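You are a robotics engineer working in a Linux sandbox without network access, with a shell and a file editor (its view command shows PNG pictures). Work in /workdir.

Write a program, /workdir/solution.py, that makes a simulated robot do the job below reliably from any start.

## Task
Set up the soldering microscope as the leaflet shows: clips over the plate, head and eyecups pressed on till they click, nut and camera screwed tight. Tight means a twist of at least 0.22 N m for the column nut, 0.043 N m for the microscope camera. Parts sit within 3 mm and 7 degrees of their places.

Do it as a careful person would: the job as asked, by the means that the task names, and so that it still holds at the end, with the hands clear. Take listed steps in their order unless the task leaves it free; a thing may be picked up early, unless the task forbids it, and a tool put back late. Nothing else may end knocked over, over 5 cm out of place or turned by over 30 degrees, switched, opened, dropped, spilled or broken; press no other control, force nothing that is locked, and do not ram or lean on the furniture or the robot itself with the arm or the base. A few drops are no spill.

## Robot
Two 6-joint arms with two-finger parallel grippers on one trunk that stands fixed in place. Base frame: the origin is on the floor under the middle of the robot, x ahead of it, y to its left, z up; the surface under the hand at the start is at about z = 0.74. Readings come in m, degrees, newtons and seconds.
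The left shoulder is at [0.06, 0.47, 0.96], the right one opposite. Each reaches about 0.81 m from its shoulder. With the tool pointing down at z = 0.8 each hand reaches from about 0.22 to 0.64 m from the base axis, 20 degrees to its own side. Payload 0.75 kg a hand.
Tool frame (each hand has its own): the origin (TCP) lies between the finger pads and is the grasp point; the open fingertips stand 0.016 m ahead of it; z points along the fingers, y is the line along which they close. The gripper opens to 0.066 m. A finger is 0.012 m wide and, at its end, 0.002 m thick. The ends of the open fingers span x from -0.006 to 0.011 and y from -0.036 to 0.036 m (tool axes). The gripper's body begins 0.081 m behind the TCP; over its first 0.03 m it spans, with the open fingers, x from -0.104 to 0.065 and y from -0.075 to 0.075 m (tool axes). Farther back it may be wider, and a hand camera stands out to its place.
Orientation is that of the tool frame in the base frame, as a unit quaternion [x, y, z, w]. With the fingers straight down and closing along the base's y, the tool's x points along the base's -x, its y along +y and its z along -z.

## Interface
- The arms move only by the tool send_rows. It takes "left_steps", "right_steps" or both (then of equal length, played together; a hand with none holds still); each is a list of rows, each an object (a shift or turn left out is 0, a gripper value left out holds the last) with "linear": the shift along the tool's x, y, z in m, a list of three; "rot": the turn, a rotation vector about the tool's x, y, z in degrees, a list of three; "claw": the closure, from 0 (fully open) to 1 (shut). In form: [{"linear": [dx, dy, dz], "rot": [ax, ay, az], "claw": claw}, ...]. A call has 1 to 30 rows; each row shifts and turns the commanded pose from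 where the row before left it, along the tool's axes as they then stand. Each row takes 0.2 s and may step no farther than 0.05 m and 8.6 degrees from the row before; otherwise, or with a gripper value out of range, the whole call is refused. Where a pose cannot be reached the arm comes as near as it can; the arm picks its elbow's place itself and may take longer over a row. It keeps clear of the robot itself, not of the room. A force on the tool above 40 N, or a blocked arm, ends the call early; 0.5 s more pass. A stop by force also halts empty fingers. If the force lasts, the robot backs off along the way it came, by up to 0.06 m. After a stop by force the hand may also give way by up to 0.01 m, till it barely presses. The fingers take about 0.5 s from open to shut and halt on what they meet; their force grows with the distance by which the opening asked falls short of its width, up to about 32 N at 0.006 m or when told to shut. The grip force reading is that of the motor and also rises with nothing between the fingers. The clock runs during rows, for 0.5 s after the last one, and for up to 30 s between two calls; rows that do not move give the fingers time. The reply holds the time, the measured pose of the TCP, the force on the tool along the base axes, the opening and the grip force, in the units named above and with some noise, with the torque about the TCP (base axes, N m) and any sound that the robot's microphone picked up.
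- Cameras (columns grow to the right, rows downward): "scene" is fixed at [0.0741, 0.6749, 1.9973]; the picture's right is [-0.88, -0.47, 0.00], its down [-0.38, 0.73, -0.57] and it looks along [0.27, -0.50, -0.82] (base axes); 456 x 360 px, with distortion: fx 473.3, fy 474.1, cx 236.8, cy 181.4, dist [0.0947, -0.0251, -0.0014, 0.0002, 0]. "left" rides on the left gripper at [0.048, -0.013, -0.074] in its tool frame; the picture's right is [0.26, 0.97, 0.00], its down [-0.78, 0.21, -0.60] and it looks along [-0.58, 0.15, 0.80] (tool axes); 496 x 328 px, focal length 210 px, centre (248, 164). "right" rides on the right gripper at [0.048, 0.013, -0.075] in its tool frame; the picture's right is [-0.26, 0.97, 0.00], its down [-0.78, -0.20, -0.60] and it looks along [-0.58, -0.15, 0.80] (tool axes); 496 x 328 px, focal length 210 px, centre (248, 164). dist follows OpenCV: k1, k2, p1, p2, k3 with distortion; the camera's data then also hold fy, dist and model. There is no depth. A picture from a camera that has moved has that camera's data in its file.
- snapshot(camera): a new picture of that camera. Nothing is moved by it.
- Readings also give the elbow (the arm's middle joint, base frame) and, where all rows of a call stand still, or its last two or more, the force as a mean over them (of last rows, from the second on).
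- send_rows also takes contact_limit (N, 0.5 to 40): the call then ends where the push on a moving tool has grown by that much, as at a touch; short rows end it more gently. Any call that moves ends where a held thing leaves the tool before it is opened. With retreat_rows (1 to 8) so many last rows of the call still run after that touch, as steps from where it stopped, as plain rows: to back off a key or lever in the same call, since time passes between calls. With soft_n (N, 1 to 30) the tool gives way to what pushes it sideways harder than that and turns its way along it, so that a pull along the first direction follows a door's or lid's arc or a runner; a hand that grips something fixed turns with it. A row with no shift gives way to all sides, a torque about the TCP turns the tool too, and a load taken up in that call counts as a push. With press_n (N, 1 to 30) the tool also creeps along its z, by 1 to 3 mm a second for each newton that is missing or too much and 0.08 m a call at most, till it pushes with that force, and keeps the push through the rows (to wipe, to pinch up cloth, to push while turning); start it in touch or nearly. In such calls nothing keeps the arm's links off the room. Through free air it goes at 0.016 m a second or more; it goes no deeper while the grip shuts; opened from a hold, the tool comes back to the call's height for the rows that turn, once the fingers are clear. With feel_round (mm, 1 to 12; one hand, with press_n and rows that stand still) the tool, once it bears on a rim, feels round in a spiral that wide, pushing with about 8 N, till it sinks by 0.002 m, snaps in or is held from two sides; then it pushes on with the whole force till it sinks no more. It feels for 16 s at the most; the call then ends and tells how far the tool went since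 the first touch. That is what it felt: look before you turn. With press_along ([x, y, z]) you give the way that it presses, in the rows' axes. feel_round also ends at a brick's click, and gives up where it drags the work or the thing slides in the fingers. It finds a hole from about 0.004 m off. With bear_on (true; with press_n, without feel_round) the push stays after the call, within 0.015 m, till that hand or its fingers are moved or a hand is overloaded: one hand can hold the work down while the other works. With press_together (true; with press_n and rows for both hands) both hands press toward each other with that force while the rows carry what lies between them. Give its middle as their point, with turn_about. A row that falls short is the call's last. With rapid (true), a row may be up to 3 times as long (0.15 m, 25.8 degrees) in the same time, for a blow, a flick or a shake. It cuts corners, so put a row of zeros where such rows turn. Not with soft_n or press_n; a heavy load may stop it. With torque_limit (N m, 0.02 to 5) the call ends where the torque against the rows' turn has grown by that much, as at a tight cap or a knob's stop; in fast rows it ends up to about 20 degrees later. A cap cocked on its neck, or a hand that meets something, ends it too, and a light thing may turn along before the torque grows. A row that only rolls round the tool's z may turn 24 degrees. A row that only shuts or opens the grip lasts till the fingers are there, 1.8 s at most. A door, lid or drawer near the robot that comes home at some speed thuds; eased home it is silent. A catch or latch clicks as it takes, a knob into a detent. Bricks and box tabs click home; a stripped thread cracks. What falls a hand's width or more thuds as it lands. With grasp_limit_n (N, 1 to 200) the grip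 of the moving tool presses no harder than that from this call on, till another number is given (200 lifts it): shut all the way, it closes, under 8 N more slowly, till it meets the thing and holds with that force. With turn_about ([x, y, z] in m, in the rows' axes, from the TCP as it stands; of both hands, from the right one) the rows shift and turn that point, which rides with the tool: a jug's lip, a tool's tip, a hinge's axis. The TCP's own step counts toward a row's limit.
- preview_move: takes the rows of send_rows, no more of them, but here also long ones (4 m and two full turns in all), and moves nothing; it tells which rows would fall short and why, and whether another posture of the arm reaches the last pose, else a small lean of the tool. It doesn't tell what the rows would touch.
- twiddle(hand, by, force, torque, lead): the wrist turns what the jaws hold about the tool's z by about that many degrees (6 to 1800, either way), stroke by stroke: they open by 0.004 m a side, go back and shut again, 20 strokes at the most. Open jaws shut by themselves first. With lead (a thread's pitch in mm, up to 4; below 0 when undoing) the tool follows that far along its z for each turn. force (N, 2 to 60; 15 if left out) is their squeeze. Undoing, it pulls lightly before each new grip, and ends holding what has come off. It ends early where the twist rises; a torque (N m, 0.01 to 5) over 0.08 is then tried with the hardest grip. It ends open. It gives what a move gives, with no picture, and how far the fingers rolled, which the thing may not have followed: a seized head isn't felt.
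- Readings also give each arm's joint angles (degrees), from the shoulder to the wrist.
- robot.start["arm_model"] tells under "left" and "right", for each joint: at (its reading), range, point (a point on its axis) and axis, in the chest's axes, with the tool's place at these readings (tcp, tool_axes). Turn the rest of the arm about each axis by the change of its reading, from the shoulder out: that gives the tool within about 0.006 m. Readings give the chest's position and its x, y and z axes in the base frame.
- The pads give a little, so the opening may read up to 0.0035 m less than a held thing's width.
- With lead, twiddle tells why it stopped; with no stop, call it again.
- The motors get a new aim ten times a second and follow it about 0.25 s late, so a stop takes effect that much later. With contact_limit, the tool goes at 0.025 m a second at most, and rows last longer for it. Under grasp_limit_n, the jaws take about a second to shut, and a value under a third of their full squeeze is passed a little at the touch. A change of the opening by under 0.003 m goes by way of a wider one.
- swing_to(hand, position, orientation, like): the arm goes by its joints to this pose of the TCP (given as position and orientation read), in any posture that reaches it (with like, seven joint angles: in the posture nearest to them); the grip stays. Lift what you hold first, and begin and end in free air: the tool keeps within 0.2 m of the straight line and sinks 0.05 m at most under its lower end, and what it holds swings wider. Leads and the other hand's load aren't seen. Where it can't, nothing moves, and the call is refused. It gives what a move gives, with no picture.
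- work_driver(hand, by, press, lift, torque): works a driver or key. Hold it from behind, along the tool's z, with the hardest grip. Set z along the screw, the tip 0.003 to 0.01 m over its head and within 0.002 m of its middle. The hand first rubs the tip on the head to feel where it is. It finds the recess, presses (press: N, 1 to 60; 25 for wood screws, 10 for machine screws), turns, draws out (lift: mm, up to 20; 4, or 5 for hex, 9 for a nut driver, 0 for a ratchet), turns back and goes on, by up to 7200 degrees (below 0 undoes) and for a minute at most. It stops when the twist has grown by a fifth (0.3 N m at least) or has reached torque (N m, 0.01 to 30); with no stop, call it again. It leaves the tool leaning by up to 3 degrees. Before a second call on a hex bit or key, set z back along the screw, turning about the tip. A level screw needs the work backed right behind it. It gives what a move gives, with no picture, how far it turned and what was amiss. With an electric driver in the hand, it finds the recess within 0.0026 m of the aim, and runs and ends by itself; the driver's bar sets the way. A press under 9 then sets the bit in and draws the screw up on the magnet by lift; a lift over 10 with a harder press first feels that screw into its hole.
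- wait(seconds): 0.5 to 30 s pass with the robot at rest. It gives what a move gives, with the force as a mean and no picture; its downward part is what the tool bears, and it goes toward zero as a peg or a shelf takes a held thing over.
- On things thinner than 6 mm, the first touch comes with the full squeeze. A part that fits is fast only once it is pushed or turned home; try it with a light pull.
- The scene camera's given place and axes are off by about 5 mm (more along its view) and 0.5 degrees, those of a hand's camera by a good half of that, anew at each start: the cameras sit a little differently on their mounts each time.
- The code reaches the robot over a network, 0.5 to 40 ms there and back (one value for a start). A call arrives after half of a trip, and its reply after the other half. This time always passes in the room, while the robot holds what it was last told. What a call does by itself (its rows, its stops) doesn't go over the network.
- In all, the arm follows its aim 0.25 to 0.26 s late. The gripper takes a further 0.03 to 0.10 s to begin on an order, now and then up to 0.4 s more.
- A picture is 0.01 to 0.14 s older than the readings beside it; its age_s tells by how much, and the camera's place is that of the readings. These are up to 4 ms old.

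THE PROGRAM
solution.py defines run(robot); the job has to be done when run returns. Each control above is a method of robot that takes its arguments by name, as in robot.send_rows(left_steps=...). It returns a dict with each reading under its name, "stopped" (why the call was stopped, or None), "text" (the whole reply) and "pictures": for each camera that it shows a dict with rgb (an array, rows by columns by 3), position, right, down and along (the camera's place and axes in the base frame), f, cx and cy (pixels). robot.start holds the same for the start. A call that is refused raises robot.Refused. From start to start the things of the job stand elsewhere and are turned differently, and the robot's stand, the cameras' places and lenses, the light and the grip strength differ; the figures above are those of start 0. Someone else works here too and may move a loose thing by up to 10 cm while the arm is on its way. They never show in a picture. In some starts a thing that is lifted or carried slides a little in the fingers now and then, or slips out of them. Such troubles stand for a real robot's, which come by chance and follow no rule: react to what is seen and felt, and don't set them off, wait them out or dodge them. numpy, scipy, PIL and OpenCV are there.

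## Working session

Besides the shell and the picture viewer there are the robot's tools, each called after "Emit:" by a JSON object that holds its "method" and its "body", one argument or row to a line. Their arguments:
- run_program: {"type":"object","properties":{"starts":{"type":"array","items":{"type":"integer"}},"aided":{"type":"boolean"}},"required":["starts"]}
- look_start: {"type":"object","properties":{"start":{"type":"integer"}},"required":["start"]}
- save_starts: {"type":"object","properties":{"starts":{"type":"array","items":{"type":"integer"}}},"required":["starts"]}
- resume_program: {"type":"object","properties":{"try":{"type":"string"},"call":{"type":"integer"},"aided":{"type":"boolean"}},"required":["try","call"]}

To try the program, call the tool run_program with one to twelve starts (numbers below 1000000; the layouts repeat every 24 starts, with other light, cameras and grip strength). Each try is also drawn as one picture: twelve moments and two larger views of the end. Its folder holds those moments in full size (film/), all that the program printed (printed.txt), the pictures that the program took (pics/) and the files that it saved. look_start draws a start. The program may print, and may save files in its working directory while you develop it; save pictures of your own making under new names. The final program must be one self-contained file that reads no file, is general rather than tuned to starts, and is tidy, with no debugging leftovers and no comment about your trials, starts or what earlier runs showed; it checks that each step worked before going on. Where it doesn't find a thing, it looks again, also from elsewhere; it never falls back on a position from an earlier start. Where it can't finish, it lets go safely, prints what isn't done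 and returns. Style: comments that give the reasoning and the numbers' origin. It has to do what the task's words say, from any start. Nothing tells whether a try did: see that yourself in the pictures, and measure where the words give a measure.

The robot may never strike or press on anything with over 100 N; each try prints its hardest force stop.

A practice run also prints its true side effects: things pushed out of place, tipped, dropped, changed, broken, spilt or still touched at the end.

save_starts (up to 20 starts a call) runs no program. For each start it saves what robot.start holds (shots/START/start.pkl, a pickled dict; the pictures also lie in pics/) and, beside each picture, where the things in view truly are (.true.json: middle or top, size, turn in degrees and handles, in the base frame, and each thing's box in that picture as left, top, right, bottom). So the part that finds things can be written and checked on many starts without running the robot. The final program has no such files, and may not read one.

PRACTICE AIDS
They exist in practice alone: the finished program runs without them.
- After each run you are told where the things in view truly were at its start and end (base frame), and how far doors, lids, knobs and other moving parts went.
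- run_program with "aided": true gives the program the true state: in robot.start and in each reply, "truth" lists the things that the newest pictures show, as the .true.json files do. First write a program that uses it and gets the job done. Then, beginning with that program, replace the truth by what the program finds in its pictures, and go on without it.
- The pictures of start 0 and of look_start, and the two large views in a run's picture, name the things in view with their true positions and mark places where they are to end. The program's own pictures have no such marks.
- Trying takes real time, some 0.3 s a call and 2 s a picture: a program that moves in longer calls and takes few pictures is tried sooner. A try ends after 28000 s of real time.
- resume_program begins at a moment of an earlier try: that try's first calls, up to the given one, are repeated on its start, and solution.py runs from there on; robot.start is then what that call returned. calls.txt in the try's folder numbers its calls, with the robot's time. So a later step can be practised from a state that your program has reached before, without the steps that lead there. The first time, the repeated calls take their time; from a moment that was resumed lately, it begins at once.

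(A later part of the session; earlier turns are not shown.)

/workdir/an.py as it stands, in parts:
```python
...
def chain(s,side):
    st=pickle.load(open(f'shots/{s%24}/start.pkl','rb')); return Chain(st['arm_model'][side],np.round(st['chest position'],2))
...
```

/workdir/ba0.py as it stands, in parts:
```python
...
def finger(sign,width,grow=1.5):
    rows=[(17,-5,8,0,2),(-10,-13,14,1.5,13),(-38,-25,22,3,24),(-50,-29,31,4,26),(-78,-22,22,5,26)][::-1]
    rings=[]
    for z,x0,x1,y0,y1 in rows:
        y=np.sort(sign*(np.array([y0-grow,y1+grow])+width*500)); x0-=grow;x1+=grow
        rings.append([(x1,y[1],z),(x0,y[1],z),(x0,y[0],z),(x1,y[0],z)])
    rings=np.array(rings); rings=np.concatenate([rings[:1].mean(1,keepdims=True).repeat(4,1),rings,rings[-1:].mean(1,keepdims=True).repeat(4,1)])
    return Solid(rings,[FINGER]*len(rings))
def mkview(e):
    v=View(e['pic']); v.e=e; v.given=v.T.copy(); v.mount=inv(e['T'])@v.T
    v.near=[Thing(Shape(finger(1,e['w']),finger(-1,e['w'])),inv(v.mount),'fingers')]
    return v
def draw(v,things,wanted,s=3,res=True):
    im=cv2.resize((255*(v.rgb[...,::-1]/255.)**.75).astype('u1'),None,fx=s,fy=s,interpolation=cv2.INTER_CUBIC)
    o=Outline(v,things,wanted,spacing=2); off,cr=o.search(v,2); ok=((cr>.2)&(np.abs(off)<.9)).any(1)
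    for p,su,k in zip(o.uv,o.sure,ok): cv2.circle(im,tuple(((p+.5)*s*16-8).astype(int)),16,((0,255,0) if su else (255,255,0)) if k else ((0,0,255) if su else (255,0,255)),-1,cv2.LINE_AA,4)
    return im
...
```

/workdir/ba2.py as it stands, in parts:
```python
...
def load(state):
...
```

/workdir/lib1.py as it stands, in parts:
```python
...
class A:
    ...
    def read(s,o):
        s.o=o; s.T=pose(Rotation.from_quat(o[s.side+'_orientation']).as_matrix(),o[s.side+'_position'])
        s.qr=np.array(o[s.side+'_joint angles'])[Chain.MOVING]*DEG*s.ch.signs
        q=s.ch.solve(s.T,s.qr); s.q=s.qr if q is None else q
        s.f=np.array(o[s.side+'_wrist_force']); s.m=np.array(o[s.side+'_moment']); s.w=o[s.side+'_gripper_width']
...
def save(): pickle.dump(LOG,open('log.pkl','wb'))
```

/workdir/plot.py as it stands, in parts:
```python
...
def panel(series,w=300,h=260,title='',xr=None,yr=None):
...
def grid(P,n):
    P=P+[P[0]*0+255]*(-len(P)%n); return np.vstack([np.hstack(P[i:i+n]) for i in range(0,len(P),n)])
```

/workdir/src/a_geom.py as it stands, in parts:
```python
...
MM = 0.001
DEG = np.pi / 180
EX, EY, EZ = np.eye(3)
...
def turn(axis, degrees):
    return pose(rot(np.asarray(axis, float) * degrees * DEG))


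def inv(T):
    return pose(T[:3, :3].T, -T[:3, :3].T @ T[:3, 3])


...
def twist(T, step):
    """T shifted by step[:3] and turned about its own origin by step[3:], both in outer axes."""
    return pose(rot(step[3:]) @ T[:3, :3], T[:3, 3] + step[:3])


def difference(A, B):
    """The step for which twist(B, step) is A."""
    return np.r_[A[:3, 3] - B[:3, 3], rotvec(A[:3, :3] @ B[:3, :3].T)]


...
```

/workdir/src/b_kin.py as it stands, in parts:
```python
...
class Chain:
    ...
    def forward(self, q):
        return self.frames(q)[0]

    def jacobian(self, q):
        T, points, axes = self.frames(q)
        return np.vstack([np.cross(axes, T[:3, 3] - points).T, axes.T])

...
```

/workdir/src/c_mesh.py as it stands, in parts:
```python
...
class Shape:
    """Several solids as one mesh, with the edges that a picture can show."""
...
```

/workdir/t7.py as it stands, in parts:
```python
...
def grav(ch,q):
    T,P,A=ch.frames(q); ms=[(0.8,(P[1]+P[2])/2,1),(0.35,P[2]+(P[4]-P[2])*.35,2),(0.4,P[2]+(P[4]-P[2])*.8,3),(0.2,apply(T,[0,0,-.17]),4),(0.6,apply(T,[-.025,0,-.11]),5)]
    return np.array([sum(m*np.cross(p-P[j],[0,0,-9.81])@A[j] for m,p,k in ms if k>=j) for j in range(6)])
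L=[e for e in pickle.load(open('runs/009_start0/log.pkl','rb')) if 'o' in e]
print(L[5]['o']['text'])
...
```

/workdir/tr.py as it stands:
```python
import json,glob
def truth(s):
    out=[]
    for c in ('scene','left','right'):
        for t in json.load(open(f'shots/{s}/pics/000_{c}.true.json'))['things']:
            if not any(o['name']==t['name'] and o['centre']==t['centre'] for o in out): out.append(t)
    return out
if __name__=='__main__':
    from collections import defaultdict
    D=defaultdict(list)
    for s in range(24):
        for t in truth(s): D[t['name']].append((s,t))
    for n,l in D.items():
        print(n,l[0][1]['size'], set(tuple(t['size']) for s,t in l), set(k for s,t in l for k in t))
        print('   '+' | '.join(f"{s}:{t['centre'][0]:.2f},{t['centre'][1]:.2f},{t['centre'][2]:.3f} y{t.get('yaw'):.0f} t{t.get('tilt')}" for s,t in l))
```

View /workdir/v/a.png

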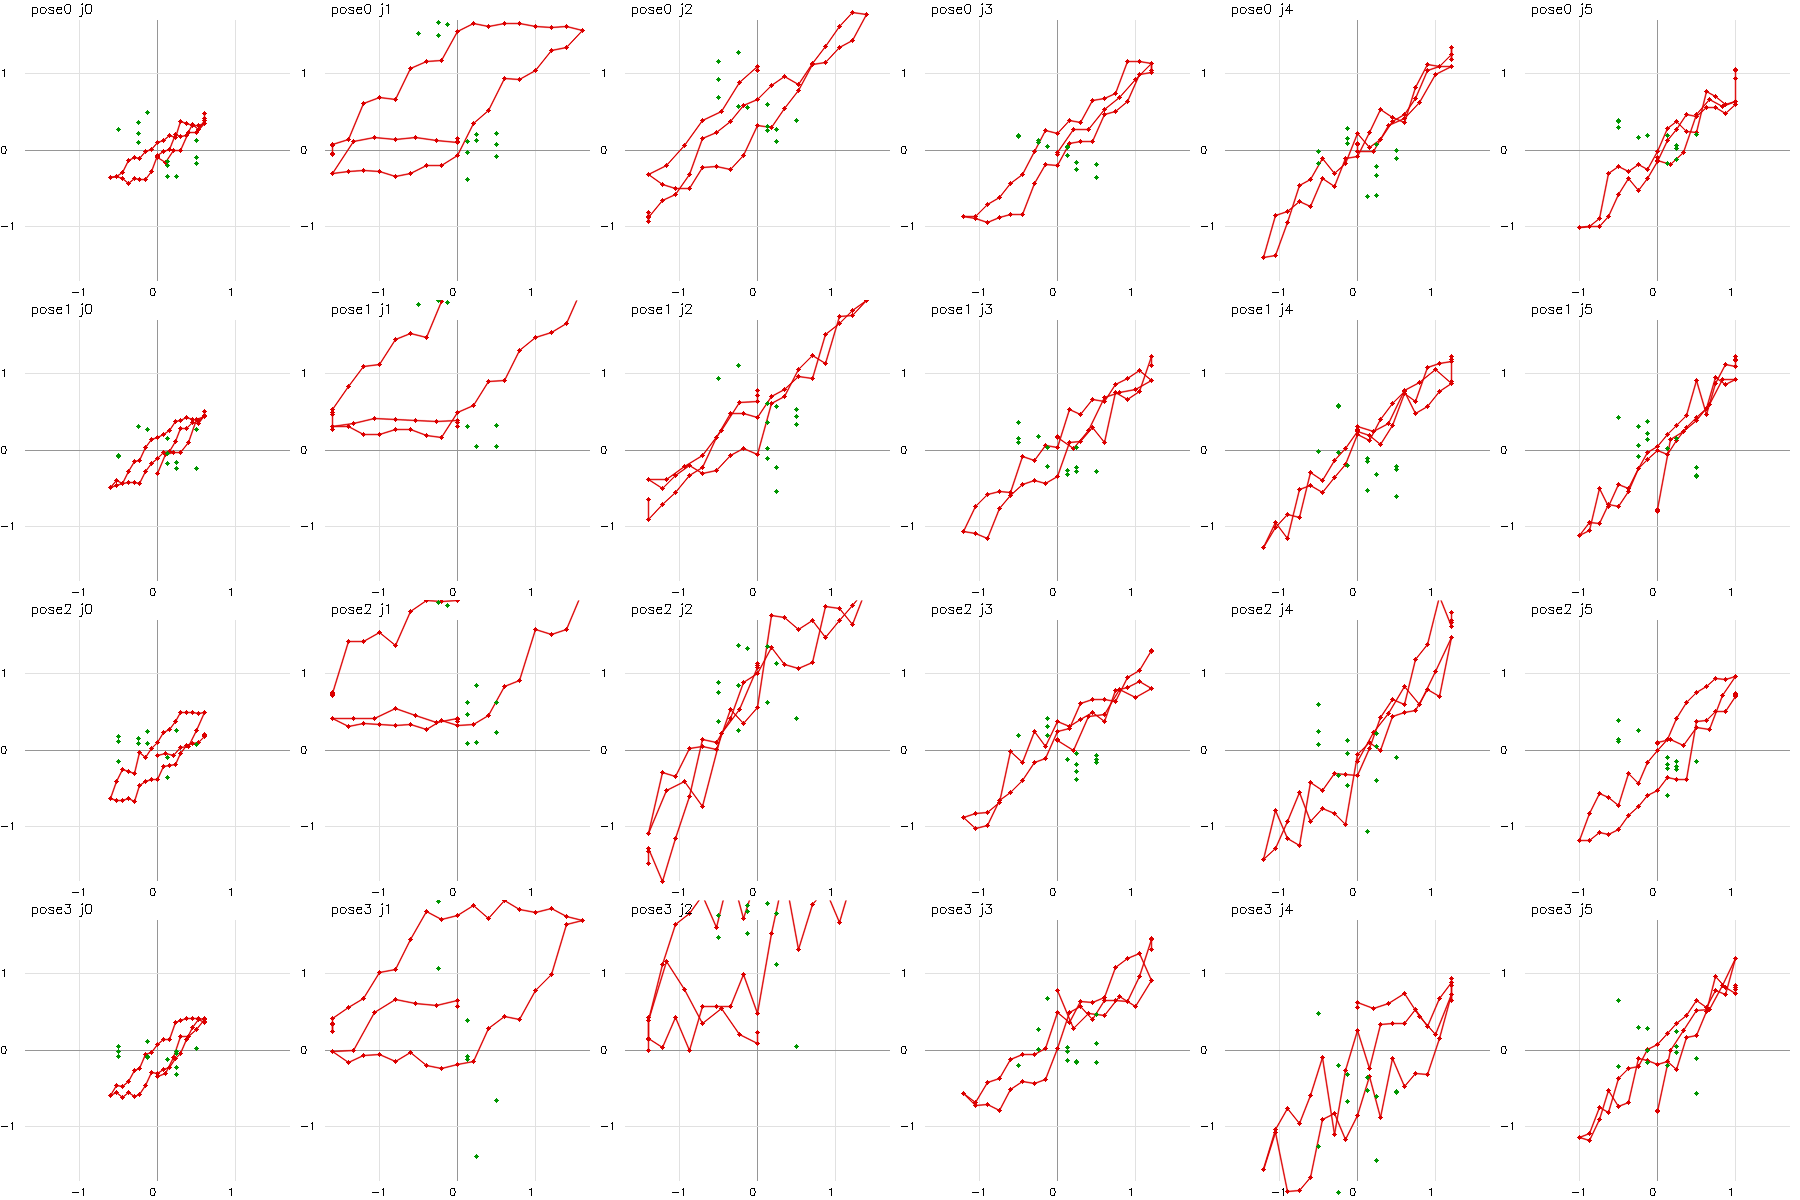

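```bash
cd /workdir; cat > t8.py <<'EOF'
exec(open('an.py').read()); from plot import *
o=pickle.load(open('runs/010_start0/out.pkl','rb')); n=len(o)//4; P=[]; ch=chain(0,'left')
for k in (0,2):
    E=o[k*n:k*n+n]; q0=E[0][1]
    for e in E[:44]: print(e[0],(e[1]-q0)/DEG,(e[3]-e[1])/DEG,(e[2]-e[3])/DEG,difference(e[4],ch.forward(e[1]))[:3]*1000,e[5])
EOF
python t8.py | cut -c1-190
```

```text
w [0. 0. 0. 0. 0. 0.] [-0.1  0.1  1.1 -0.   0.1 -0.1] [ 0.02  0.01 -0.   -0.05 -0.03 -0.  ] [-5.86  1.94 -6.09] [-5.9  3.   0.5]
w [0. 0. 0. 0. 0. 0.] [-0.1  0.1  1.  -0.   0.1 -0.1] [ 0.02  0.05  0.04 -0.05 -0.01 -0.  ] [-5.66  1.84 -6.09] [-5.5  3.2  0.5]
w [0. 0. 0. 0. 0. 0.] [-0.1  0.2  1.  -0.   0.1 -0.1] [-0.   -0.1   0.09 -0.03 -0.12 -0.03] [-5.56  1.74 -5.99] [-5.1  1.2 -0.2]
s [ 0.1  -0.27 -0.23  0.2   0.2   0.17] [-0.2   0.47  1.03 -0.   -0.1  -0.27] [-0.07 -0.07  0.09  0.06 -0.12 -0.09] [-5.47  0.78 -8.17] [-4.8  1.5 -2.1]
s [ 0.2  -0.53 -0.47  0.4   0.4   0.33] [-0.2   0.73  0.97 -0.1   0.   -0.33] [-0.01 -0.03  0.   -0.04 -0.08 -0.03] [-5.36  0.4  -9.56] [-3.7  1.4 -2. ]
s [ 0.3 -0.8 -0.7  0.6  0.6  0.5] [-0.3  1.   1.  -0.1 -0.1  0. ] [-0.01 -0.07  0.09  0.03 -0.09 -0.03] [ -5.73   0.11 -11.76] [ 1.9 -0.6 -2. ]
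s [ 0.4  -1.07 -0.93  0.8   0.8   0.67] [-0.2   1.17  1.03 -0.1  -0.2  -0.07] [ 0.03  0.07 -0.04 -0.02  0.02  0.06] [ -4.97   0.6  -13.36] [-0.3 -0.5 -4.4]
s [ 0.5  -1.33 -1.17  1.    1.    0.83] [-0.3   1.43  0.97 -0.1  -0.   -0.23] [ 0.02  0.01 -0.    0.02 -0.02 -0.03] [ -5.59   0.18 -14.68] [ 1.3 -1.  -5.5]
s [ 0.6 -1.6 -1.4  1.2  1.2  1. ] [-0.2  1.3  1.   0.  -0.  -0.3] [-0.05 -0.01  0.08 -0.06 -0.11 -0.07] [ -5.59   0.45 -14.3 ] [ 3.1 -1.6 -2.7]
s [ 0.53 -1.4  -1.22  1.05  1.05  0.88] [-0.12  1.1   0.82  0.15  0.05 -0.17] [-0.08  0.02 -0.06 -0.04 -0.01 -0.1 ] [ -4.24   0.83 -11.53] [-1.3  0.5 -4.7]
s [ 0.45 -1.2  -1.05  0.9   0.9   0.75] [-0.05  0.9   0.55  0.3   0.2  -0.05] [-0.08  0.04  0.   -0.04  0.01  0.  ] [-3.38  1.49 -9.17] [ 0.5 -0.1 -0.9]
s [ 0.38 -1.   -0.88  0.75  0.75  0.63] [ 0.02  0.7   0.38 -0.05  0.05  0.17] [-0.05  0.02 -0.01  0.04  0.01 -0.04] [-2.11  0.76 -6.81] [ 2.3 -1.4  1.7]
s [ 0.3 -0.8 -0.7  0.6  0.6  0.5] [ 0.1  0.5  0.4  0.1 -0.1 -0.2] [-0.02 -0.05  0.07 -0.03 -0.14 -0.08] [-1.23  1.41 -5.46] [-0.5  0.7 -0.5]
s [ 0.23 -0.6  -0.52  0.45  0.45  0.38] [-0.02  0.3   0.22  0.15  0.05  0.03] [-0.04 -0.01  0.08  0.05 -0.07 -0.16] [-1.33  0.85 -3.51] [-1.   1.2  0.8]
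s [ 0.15 -0.4  -0.35  0.3   0.3   0.25] [0.05 0.2  0.05 0.1  0.3  0.15] [-0.01  0.    0.05 -0.04 -0.08 -0.03] [-1.02  0.99 -1.86] [-0.9  0.1  1.7]
s [ 0.08 -0.2  -0.18  0.15  0.15  0.13] [ 0.12  0.1  -0.03  0.15  0.25  0.27] [-0.08 -0.1   0.13  0.08 -0.17 -0.12] [-0.3   1.32 -0.53] [ 0.6 -0.7  3.1]
s [0. 0. 0. 0. 0. 0.] [ 0.1  0.   0.3  0.2 -0.1  0. ] [ 0.   -0.07  0.02  0.01  0.01 -0.01] [-0.66  1.84 -1.09] [0.8 0.1 3.6]
s [-0.07  0.2   0.17 -0.15 -0.15 -0.12] [ 0.07  0.2   0.13  0.35  0.05 -0.08] [ 0.01 -0.05 -0.01  0.05 -0.01 -0.06] [ 0.09  2.05 -1.56] [-1.3 -0.1  1.6]
s [-0.15  0.4   0.35 -0.3  -0.3  -0.25] [ 0.15  0.1   0.15  0.3  -0.1   0.05] [-0.02  0.02  0.04 -0.01 -0.08  0.01] [ 0.35  1.86 -1.74] [-0.1  0.8  3.6]
s [-0.22  0.6   0.52 -0.45 -0.45 -0.37] [0.12 0.4  0.18 0.05 0.25 0.18] [-0.01 -0.06  0.08  0.08 -0.17 -0.08] [-1.08  1.85 -3.52] [-2.6  1.8  0.2]
s [-0.3  0.8  0.7 -0.6 -0.6 -0.5] [0.2 0.2 0.3 0.1 0.  0.3] [ 0.01 -0.07  0.12  0.06 -0.13 -0.02] [-0.89  2.54 -2.91] [ 0.9 -0.4  3.3]
s [-0.37  1.    0.87 -0.75 -0.75 -0.62] [ 0.27 -0.    0.33  0.05  0.05  0.43] [-0.03  0.05 -0.05  0.08  0.02 -0.11] [-0.69  2.62 -1.6 ] [ 0.7 -0.7  2. ]
s [-0.45  1.2   1.05 -0.9  -0.9  -0.75] [ 0.15  0.1   0.35  0.2   0.1  -0.25] [ 0.01  0.   -0.06 -0.02 -0.    0.1 ] [-1.08  2.39 -2.1 ] [-1.7  1.1  1. ]
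s [-0.52  1.4   1.22 -1.05 -1.05 -0.87] [ 0.22 -0.    0.18  0.15  0.25 -0.12] [-0.04 -0.06  0.04  0.03 -0.05 -0.  ] [-0.86  2.45 -0.6 ] [ 0.1 -0.4  3.6]
s [-0.6  1.6  1.4 -1.2 -1.2 -1. ] [ 0.3 -0.   0.3  0.3 -0.2 -0. ] [-0.06 -0.04  0.07  0.03 -0.   -0.01] [-0.03  3.01 -1.51] [0.3 0.2 3.6]
s [-0.52  1.4   1.22 -1.05 -1.05 -0.87] [ 0.22  0.2   0.58  0.15 -0.25 -0.12] [-0.05  0.01  0.    0.   -0.07  0.  ] [-1.26  2.45 -4.2 ] [-4.4  2.5  0.3]
s [-0.45  1.2   1.05 -0.9  -0.9  -0.75] [ 0.05  0.4   0.45 -0.    0.1  -0.25] [ 0.03  0.    0.11 -0.05 -0.15  0.  ] [-2.68  1.69 -5.4 ] [-6.5  2.4 -1.7]
s [-0.37  1.    0.87 -0.75 -0.75 -0.62] [-0.02  0.6   0.42 -0.15  0.35 -0.27] [-0.04  0.01  0.06  0.01 -0.06  0.03] [-3.99  0.92 -6.4 ] [-4.9  2.  -1.6]
s [-0.3  0.8  0.7 -0.6 -0.6 -0.5] [-0.1  0.8  0.4 -0.1  0.2 -0.1] [ 0.03  0.05  0.03 -0.15  0.02  0.02] [-3.79  0.34 -7.81] [-1.5  0.4 -2.3]
s [-0.22  0.6   0.52 -0.45 -0.45 -0.37] [-0.17  1.    0.38 -0.25  0.35 -0.02] [ 0.02  0.06 -0.05 -0.14 -0.01  0.03] [-4.18 -0.65 -8.72] [-3.6  0.8 -2.2]
s [-0.15  0.4   0.35 -0.3  -0.3  -0.25] [-0.25  1.2   0.55 -0.2   0.1  -0.15] [ 0.01  0.01  0.06  0.07 -0.11 -0.12] [ -4.35  -0.24 -11.14] [ 3.4 -2.  -2.5]
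s [-0.07  0.2   0.17 -0.15 -0.15 -0.12] [-0.23  1.4   0.73 -0.05 -0.05 -0.18] [ 0.01  0.05 -0.06  0.01  0.02 -0.07] [ -4.41   0.35 -13.06] [ 0.9 -1.2 -5.1]
s [0. 0. 0. 0. 0. 0.] [-0.1  1.6  0.7 -0.2  0.2 -0.1] [ 0.03 -0.05 -0.04 -0.    0.02 -0.05] [ -4.96   1.04 -13.69] [ 1.2 -0.6 -4.7]
s [ 0.08 -0.2  -0.18  0.15  0.15  0.13] [-0.18  1.4   0.77 -0.05 -0.05 -0.03] [ 0.08 -0.03 -0.02 -0.02 -0.07  0.03] [ -4.1    0.92 -13.03] [ 5.2 -2.5 -2.4]
s [ 0.15 -0.4  -0.35  0.3   0.3   0.25] [-0.15  1.5   0.75 -0.2  -0.1   0.05] [ 0.01  0.05 -0.02  0.01 -0.07 -0.03] [ -4.12   0.19 -14.16] [ 0.7  0.2 -4.5]
s [ 0.23 -0.6  -0.52  0.45  0.45  0.38] [-0.02  1.7   0.72 -0.25  0.05  0.13] [ 0.01 -0.03  0.03 -0.08 -0.13 -0.04] [ -4.33   0.65 -15.11] [ 1.4 -0.8 -4.7]
s [ 0.3 -0.8 -0.7  0.6  0.6  0.5] [-0.1  1.5  0.8 -0.1 -0.1  0. ] [-0.03 -0.05  0.05 -0.04 -0.04 -0.06] [ -4.53   0.61 -14.16] [ 3.8 -1.2 -2.5]
s [ 0.38 -1.   -0.88  0.75  0.75  0.63] [-0.18  1.7   0.58 -0.25 -0.05 -0.13] [-0.02 -0.01 -0.02  0.01 -0.02  0.05] [ -3.61  -0.64 -14.31] [ 1.4 -0.5 -5.5]
s [ 0.45 -1.2  -1.05  0.9   0.9   0.75] [-0.15  1.8   0.45 -0.2   0.2  -0.15] [ 0.03  0.01  0.02 -0.07 -0.06 -0.05] [ -3.68  -0.21 -14.77] [ 0.8 -0.3 -5.2]
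s [ 0.53 -1.4  -1.22  1.05  1.05  0.88] [-0.22  1.5   0.62 -0.15 -0.05 -0.27] [-0.04  0.03 -0.07  0.09  0.09 -0.12] [ -3.74  -0.47 -13.33] [ 3.4 -2.4 -3.3]
s [ 0.6 -1.6 -1.4  1.2  1.2  1. ] [-0.2  1.7  0.5 -0.3  0.1 -0.3] [-0.01 -0.03  0.02  0.12 -0.05 -0.1 ] [ -3.59  -0.65 -14.1 ] [ 0.7 -0.2 -4.6]
w [ 0.6 -1.6 -1.4  1.2  1.2  1. ] [-0.2  1.6  0.5 -0.1  0.1  0. ] [ 0.01  0.05 -0.04  0.04  0.05 -0.06] [ -3.39  -0.15 -13.7 ] [ 1.8 -0.1 -5.3]
w [ 0.6 -1.6 -1.4  1.2  1.2  1. ] [-0.2  1.6  0.5 -0.1  0.2  0. ] [ 0.08 -0.05  0.08 -0.06 -0.21  0.04] [ -3.39   0.05 -13.6 ] [ 1.9 -0.2 -4.2]
w [ 0.6 -1.6 -1.4  1.2  1.2  1. ] [-0.1  1.6  0.5 -0.1  0.2  0. ] [-0.02 -0.05  0.03 -0.06 -0.15  0.05] [ -3.29   0.05 -13.3 ] [ 1.9 -0.7 -4.2]
w [0. 0. 0. 0. 0. 0.] [-0.1  0.4  1.1  0.   0.   0.2] [ 0.03 -0.03  0.03  0.13 -0.15 -0.11] [ -1.91   1.41 -11.4 ] [-6.1  5.1  0.3]
w [0. 0. 0. 0. 0. 0.] [-0.1  0.4  1.1  0.   0.   0.2] [ 0.02 -0.01  0.    0.13 -0.15 -0.11] [ -1.91   1.31 -11.5 ] [-4.7  5.4 -1. ]
w [0. 0. 0. 0. 0. 0.] [-0.1  0.4  1.   0.   0.   0.2] [ 0.03  0.02  0.08  0.13 -0.15 -0.11] [ -1.81   1.31 -11.6 ] [-4.2  5.   0.1]
s [ 0.1  -0.27 -0.23  0.2   0.2   0.17] [-0.2   0.67  0.63 -0.2   0.1   0.03] [ 0.06 -0.04  0.13 -0.   -0.07 -0.06] [ -2.81  -0.38 -12.1 ] [-9.9  9.3 -3.7]
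s [ 0.2  -0.53 -0.47  0.4   0.4   0.33] [-0.2   0.93  0.67  0.   -0.   -0.13] [-0.07  0.05  0.02  0.04  0.08 -0.14] [ -2.98  -0.99 -15.5 ] [ 6.7 -7.3  3.1]
s [ 0.3 -0.8 -0.7  0.6  0.6  0.5] [-0.3  1.2  0.2 -0.1  0.1 -0.1] [ 0.04  0.15 -0.24 -0.04  0.13 -0.1 ] [ -2.13  -2.62 -14.91] [ 5.8 -6.4  3.2]
s [ 0.4  -1.07 -0.93  0.8   0.8   0.67] [-0.4   1.47  0.43  0.   -0.1  -0.27] [ 0.05  0.01  0.09 -0.01 -0.1  -0.13] [ -2.46  -3.09 -19.41] [ 1.3 -3.8 -0.7]
s [ 0.5  -1.33 -1.17  1.    1.    0.83] [-0.3   1.73  0.67 -0.2  -0.   -0.13] [ 0.05  0.01 -0.03 -0.11  0.02  0.02] [ -2.86  -2.47 -23.51] [ 4.8 -6.1  0.2]
s [ 0.6 -1.6 -1.4  1.2  1.2  1. ] [-0.1  2.   0.3 -0.4  0.4  0. ] [-0.    0.01  0.01  0.01 -0.13 -0.04] [ -1.63  -1.78 -24.62] [ 10.1 -10.5   2.2]
s [ 0.52 -1.4  -1.22  1.05  1.05  0.88] [-0.02  1.8   0.82 -0.15 -0.15  0.12] [-0.02 -0.09  0.1  -0.01 -0.21 -0.08] [ -0.6   -0.85 -24.47] [ 13.5 -12.4   2.4]
s [ 0.45 -1.2  -1.05  0.9   0.9   0.75] [ 0.05  1.6   0.65 -0.1  -0.1   0.25] [-0.01 -0.05  0.05  0.02 -0.01 -0.06] [ -0.06   0.27 -21.61] [ 3.5 -4.1 -1.3]
s [ 0.37 -1.   -0.88  0.75  0.75  0.62] [ 0.13  1.4   0.88  0.05 -0.15  0.28] [-0.01 -0.07  0.03 -0.03 -0.08 -0.08] [  0.5    1.38 -20.36] [10.5 -9.7  3.2]
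s [ 0.3 -0.8 -0.7  0.6  0.6  0.5] [ 0.2  1.1  0.7 -0.2  0.   0.3] [-0.01  0.02  0.05 -0.03 -0.12 -0.05] [  0.37   1.48 -17.21] [-0.2 -0.9  0.7]
s [ 0.22 -0.6  -0.52  0.45  0.45  0.38] [ 0.18  0.9   0.52 -0.05 -0.05  0.32] [-0.03  0.03  0.01  0.1   0.03 -0.08] [  0.75   1.75 -13.76] [2.9 0.2 0.3]
s [ 0.15 -0.4  -0.35  0.3   0.3   0.25] [ 0.15  0.7   0.75 -0.   -0.2   0.25] [-0.03 -0.03  0.13  0.1  -0.11 -0.08] [  0.55   1.82 -12.8 ] [ 4.8 -4.2  3.4]
s [ 0.07 -0.2  -0.17  0.15  0.15  0.12] [ 0.13  0.5   0.57  0.05 -0.05  0.18] [ 0.03  0.09 -0.06  0.11 -0.   -0.16] [ 0.97  2.17 -9.85] [-5.1  5.9 -1.4]
s [ 0.  0. -0.  0.  0.  0.] [0.1 0.4 0.4 0.2 0.1 0.2] [-0.01 -0.08  0.16  0.17 -0.15 -0.21] [ 0.79  2.41 -7.2 ] [-1.9  3.5  1.1]
s [-0.08  0.2   0.18 -0.15 -0.15 -0.13] [ 0.08  0.2   1.52  0.35 -0.75 -0.07] [ 0.02 -0.07  0.06 -0.15 -0.08  0.04] [  0.03   2.33 -10.85] [ 4.  -2.8  3.2]
s [-0.15  0.4   0.35 -0.3  -0.3  -0.25] [ 0.05  0.1   1.35  0.4  -0.5  -0.05] [ 0.   -0.04  0.03  0.15 -0.03 -0.14] [ 0.18  3.14 -9.1 ] [-6.5  7.3 -0.6]
s [-0.22  0.6   0.53 -0.45 -0.45 -0.37] [ 0.12  0.2   1.17  0.35 -0.35  0.07] [ 0.07  0.03 -0.12 -0.07  0.03 -0.01] [ 0.85  3.43 -9.15] [-9.8  9.5 -3.8]
s [-0.3  0.8  0.7 -0.6 -0.6 -0.5] [ 0.   0.   1.2  0.5 -0.5 -0.2] [-0.    0.11 -0.21  0.08  0.17 -0.03] [ 0.13  2.51 -7.3 ] [ 0.7 -1.   2.5]
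s [-0.38  1.    0.88 -0.75 -0.75 -0.62] [0.08 0.5  0.72 0.05 0.15 0.02] [ 0.02  0.07 -0.13  0.01  0.04 -0.02] [ -0.68   2.38 -10.55] [-11.   10.9  -3.8]
s [-0.45  1.2   1.05 -0.9  -0.9  -0.75] [ 0.15  0.3   0.65  0.1  -0.1   0.25] [ 0.04  0.01 -0.01 -0.02  0.06 -0.07] [ 0.53  2.83 -7.6 ] [ 1.6 -2.   2.5]
s [-0.52  1.4   1.23 -1.05 -1.05 -0.87] [ 0.12  0.2   0.57  0.15 -0.15  0.18] [-0.01 -0.02  0.09  0.07 -0.09 -0.13] [ 0.65  2.27 -6.06] [0.3 0.1 2.9]
s [-0.6  1.6  1.4 -1.2 -1.2 -1. ] [-0.1  0.5  0.8  0.3 -0.3 -0.1] [ 0.06 -0.01 -0.08  0.02  0.06 -0.08] [-0.52  1.39 -9.91] [-7.8  8.4 -1.5]
s [-0.52  1.4   1.23 -1.05 -1.05 -0.87] [-0.18  0.7   0.37  0.05  0.25 -0.22] [ 0.04 -0.    0.05 -0.02  0.01 -0.08] [ -2.35   0.47 -10.86] [-10.3  10.8  -3.2]
s [-0.45  1.2   1.05 -0.9  -0.9  -0.75] [-0.25  0.9   0.55 -0.1  -0.1  -0.35] [ 0.03 -0.08  0.25  0.01 -0.16  0.03] [ -2.87  -0.87 -14.  ] [ 2.2 -2.3  1.1]
s [-0.38  1.    0.88 -0.75 -0.75 -0.62] [-0.32  1.2   0.72  0.05 -0.25 -0.38] [ 0.06 -0.15  0.27  0.04 -0.24 -0.1 ] [ -2.68  -1.02 -17.45] [-1.   1.  -1.4]
s [-0.3  0.8  0.7 -0.6 -0.6 -0.5] [-0.3  1.4  0.5 -0.1  0.2 -0.5] [-0.07 -0.01 -0.06  0.14 -0.03 -0.04] [ -3.87  -1.69 -18.5 ] [-5.7  6.9 -3.9]
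s [-0.22  0.6   0.53 -0.45 -0.45 -0.37] [-0.18  1.5   0.77 -0.05 -0.25 -0.33] [-0.06  0.16 -0.23  0.1   0.18 -0.15] [ -2.35  -1.07 -21.75] [ 1.5 -2.6 -1.1]
s [-0.15  0.4   0.35 -0.3  -0.3  -0.25] [-0.25  1.7   0.95  0.   -0.1  -0.35] [-0.01  0.1  -0.18  0.14  0.09 -0.13] [ -2.92  -0.56 -24.9 ] [-1.7  0.8 -3.7]
s [-0.08  0.2   0.18 -0.15 -0.15 -0.13] [-0.32  1.9   1.02 -0.05 -0.05 -0.47] [ 0.01 -0.04  0.14  0.09 -0.11  0.  ] [ -3.87  -0.77 -27.95] [ 1.3 -1.4 -4. ]
s [ 0.  0. -0.  0.  0.  0.] [-0.4  1.9  1.   0.2 -0.3 -0.5] [ 0.01  0.05  0.01  0.04 -0.03 -0.03] [ -3.21  -1.79 -27.7 ] [ 10.8 -11.7   0. ]
s [ 0.07 -0.2  -0.17  0.15  0.15  0.12] [-0.28  2.1   1.07  0.05 -0.15 -0.42] [-0.02  0.04 -0.01  0.08  0.02 -0.06] [ -3.13  -0.83 -30.45] [ 1.7 -2.4 -3.8]
s [ 0.15 -0.4  -0.35  0.3   0.3   0.25] [-0.35  2.3   0.95  0.2  -0.   -0.55] [-0.01  0.07 -0.19  0.11  0.13 -0.09] [ -3.05  -1.08 -31.3 ] [ 4.5 -5.6 -3.5]
s [ 0.22 -0.6  -0.52  0.45  0.45  0.38] [-0.42  2.5   0.52  0.05  0.25 -0.58] [ 0.   -0.09  0.09  0.15 -0.04 -0.18] [ -3.55  -2.05 -30.96] [ 1.5 -3.2 -3.5]
s [ 0.3 -0.8 -0.7  0.6  0.6  0.5] [-0.3  2.3  0.6  0.   0.3 -0. ] [-0.05 -0.14  0.24  0.06 -0.3  -0.12] [ -3.23  -1.92 -29.41] [ 4.2 -4.9 -2.1]
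s [ 0.37 -1.   -0.88  0.75  0.75  0.62] [-0.27  2.4   0.48 -0.15  0.35 -0.22] [-0.04  0.13 -0.21  0.03  0.08 -0.02] [ -3.    -2.42 -30.26] [ 8.4 -8.  -0.6]
s [ 0.45 -1.2  -1.05  0.9   0.9   0.75] [-0.35  2.6  -0.05 -0.    0.5  -0.25] [-0.01  0.01 -0.06  0.05 -0.02  0.01] [ -2.26  -3.13 -28.71] [ 1.6 -0.4 -4.1]
s [ 0.52 -1.4  -1.22  1.05  1.05  0.88] [-0.42  2.8  -0.38 -0.05  0.95 -0.28] [-0.    0.02 -0.12  0.04  0.02 -0.09] [ -3.1   -3.55 -29.17] [ 2.  -2.5 -3.5]
s [ 0.6 -1.6 -1.4  1.2  1.2  1. ] [-0.4  2.5 -0.1 -0.   0.6 -0.2] [-0.02 -0.16  0.21  0.1  -0.18 -0.09] [ -2.73  -3.28 -27.12] [ 13.6 -12.7   2.3]
w [ 0.6 -1.6 -1.4  1.2  1.2  1. ] [-0.4  2.4 -0.1 -0.   0.6 -0.2] [-0.01 -0.07  0.18  0.1  -0.14 -0.09] [ -2.73  -3.18 -26.82] [ 12.5 -11.9   2.3]
w [ 0.6 -1.6 -1.4  1.2  1.2  1. ] [-0.4  2.4 -0.1 -0.   0.6 -0.2] [-0.   -0.09  0.17  0.1  -0.11 -0.08] [ -2.73  -3.08 -26.62] [ 11.5 -11.2   1.7]
w [ 0.6 -1.6 -1.4  1.2  1.2  1. ] [-0.4  2.4 -0.1  0.1  0.6 -0.2] [ 0.   -0.04  0.01 -0.01  0.   -0.07] [ -2.63  -3.08 -26.22] [ 11.7 -11.9   2.4]
```

```bash
cd /workdir; cat > t8.py <<'EOF'
exec(open('t7.py').read().split('L=[')[0]); from plot import *
o=pickle.load(open('runs/010_start0/out.pkl','rb')); n=len(o)//4; P=[]; ch=chain(0,'left')
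for k in range(4):
    E=o[k*n:k*n+n]; print(grav(ch,E[0][1]))
    tau=np.array([ch.jacobian(e[2]).T@np.r_[e[5],e[6]] for e in E]); lag=np.array([e[2]-e[1] for e in E])/DEG
    for j in range(6): P.append(panel([(lag[:,j],tau[:,j],0)],title=f'pose{k} j{j}',h=280))
cv2.imwrite('v/a.png',grid(P,6))
EOF
python t8.py
```

```text
[ 0.    5.7   3.58 -0.    0.15 -0.  ]
[0.   7.76 3.9  0.   0.26 0.04]
[ 0.    8.7   4.01 -0.07  0.37 -0.03]
[ 0.    9.12  4.09  0.07  0.48 -0.03]
```

View /workdir/v/a.png

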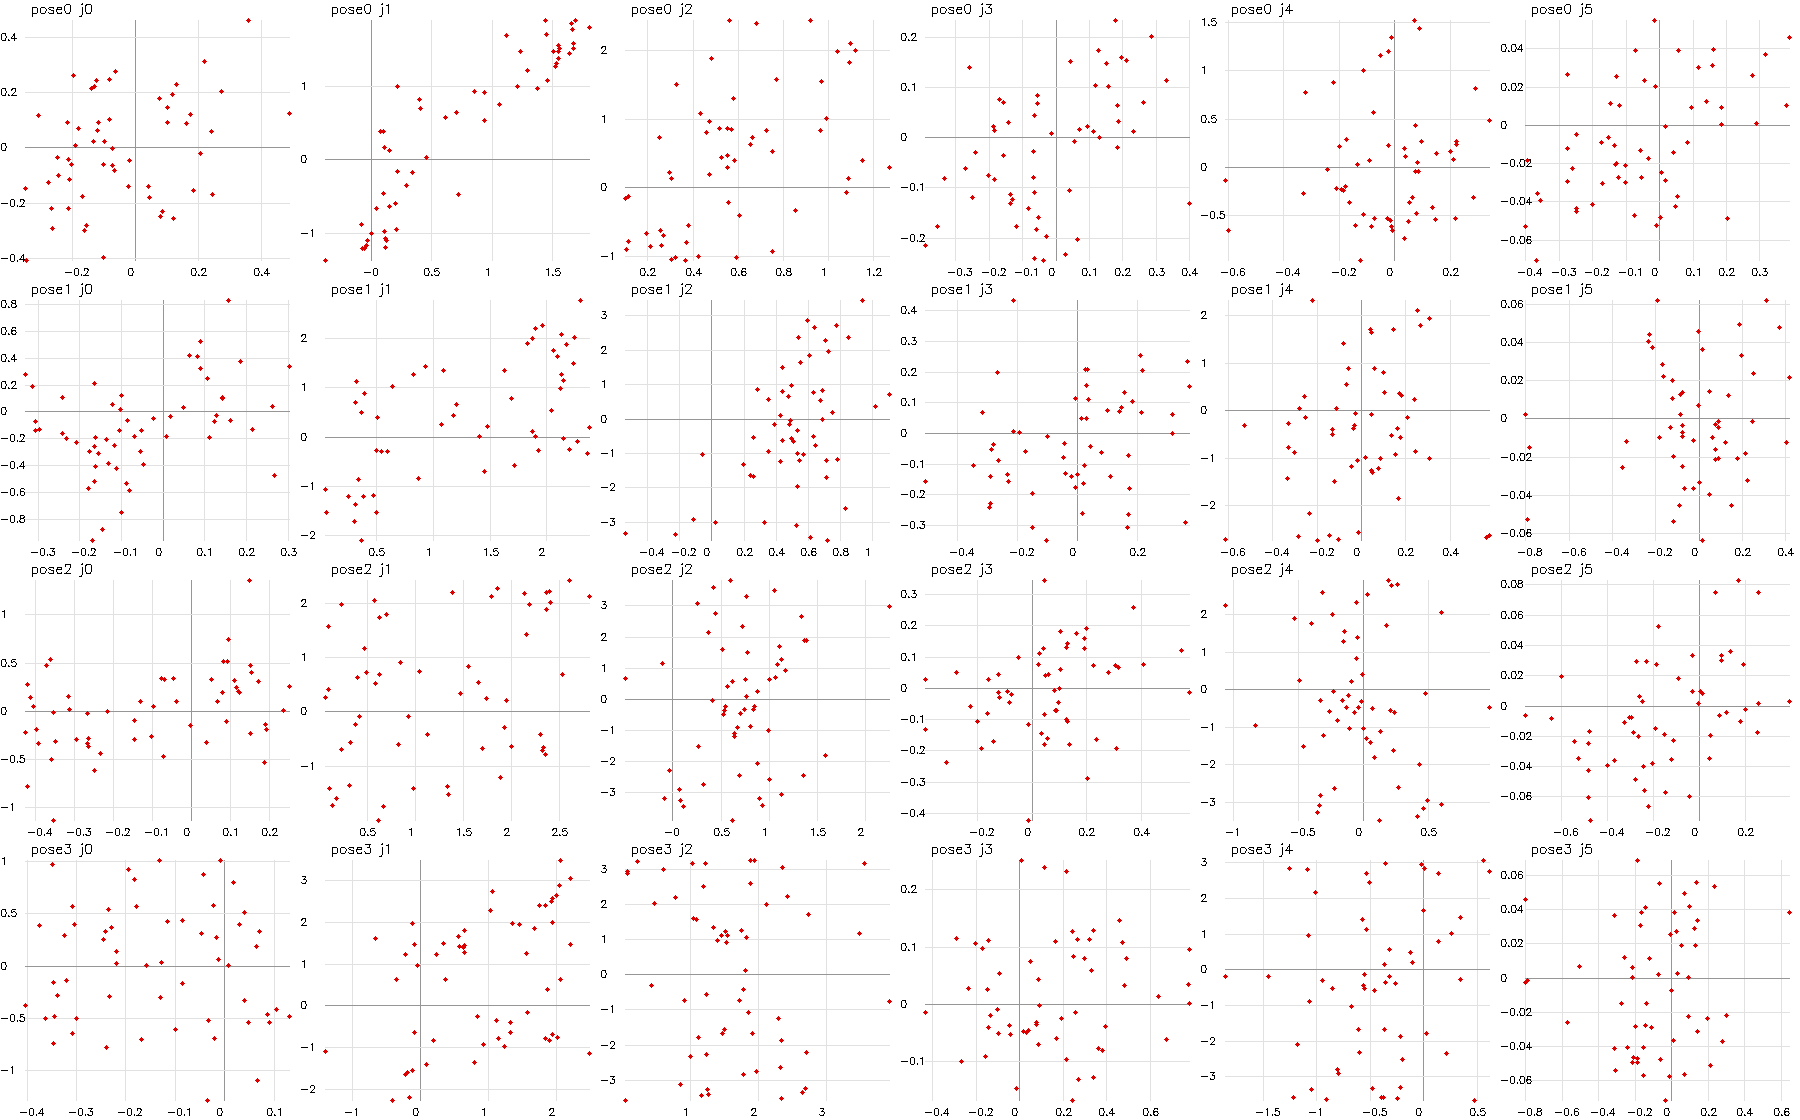

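```bash
cd /workdir; cat > t9.py <<'EOF'
exec(open('ba0.py').read())
L=[e for e in pickle.load(open('runs/009_start0/log.pkl','rb')) if 'pic' in e]
ERR=dict(left=np.r_[np.array([6.78,2,-7.44])*MM,np.array([-.17,.1,1.33])*DEG],right=np.r_[np.array([-2.3,-1.44,5.01])*MM,np.array([.12,-.04,.08])*DEG])
ims=[]
for side in ('left','right'):
    E=[e for e in L if e['side']==side]; med=np.percentile(np.array([e['pic']['rgb'] for e in E]),70,axis=0).astype('u1')
    v=mkview(E[0]); v.rgb=med; M=twist(np.eye(4),ERR[side])@v.mount
    if side=='left': M=turn(EZ,-1.33)@M
    print(side,M[:3,3]*1000,v.mount[:3,3]*1000)
    v.near[0].T=inv(M); v.near[0].shape=Shape(finger(1,.066,0),finger(-1,.066,0))
    im=draw(v,[],v.near,3)
    for x in range(0,496,20): cv2.putText(im,str(x),(x*3,12),0,.4,(255,0,0),1)
    for y in range(0,328,20): cv2.putText(im,str(y),(0,y*3),0,.4,(255,0,0),1)
    ims.append(im); np.save(f'v/med_{side}.npy',med); np.save(f'v/M_{side}.npy',M)
cv2.imwrite('v/a.png',np.vstack(ims))
EOF
python t9.py
```

```text
left [ 53.25 -11.21 -80.96] [ 46.55 -12.83 -73.48]
right [ 47.23  10.95 -70.94] [ 49.49  12.17 -76.01]
```

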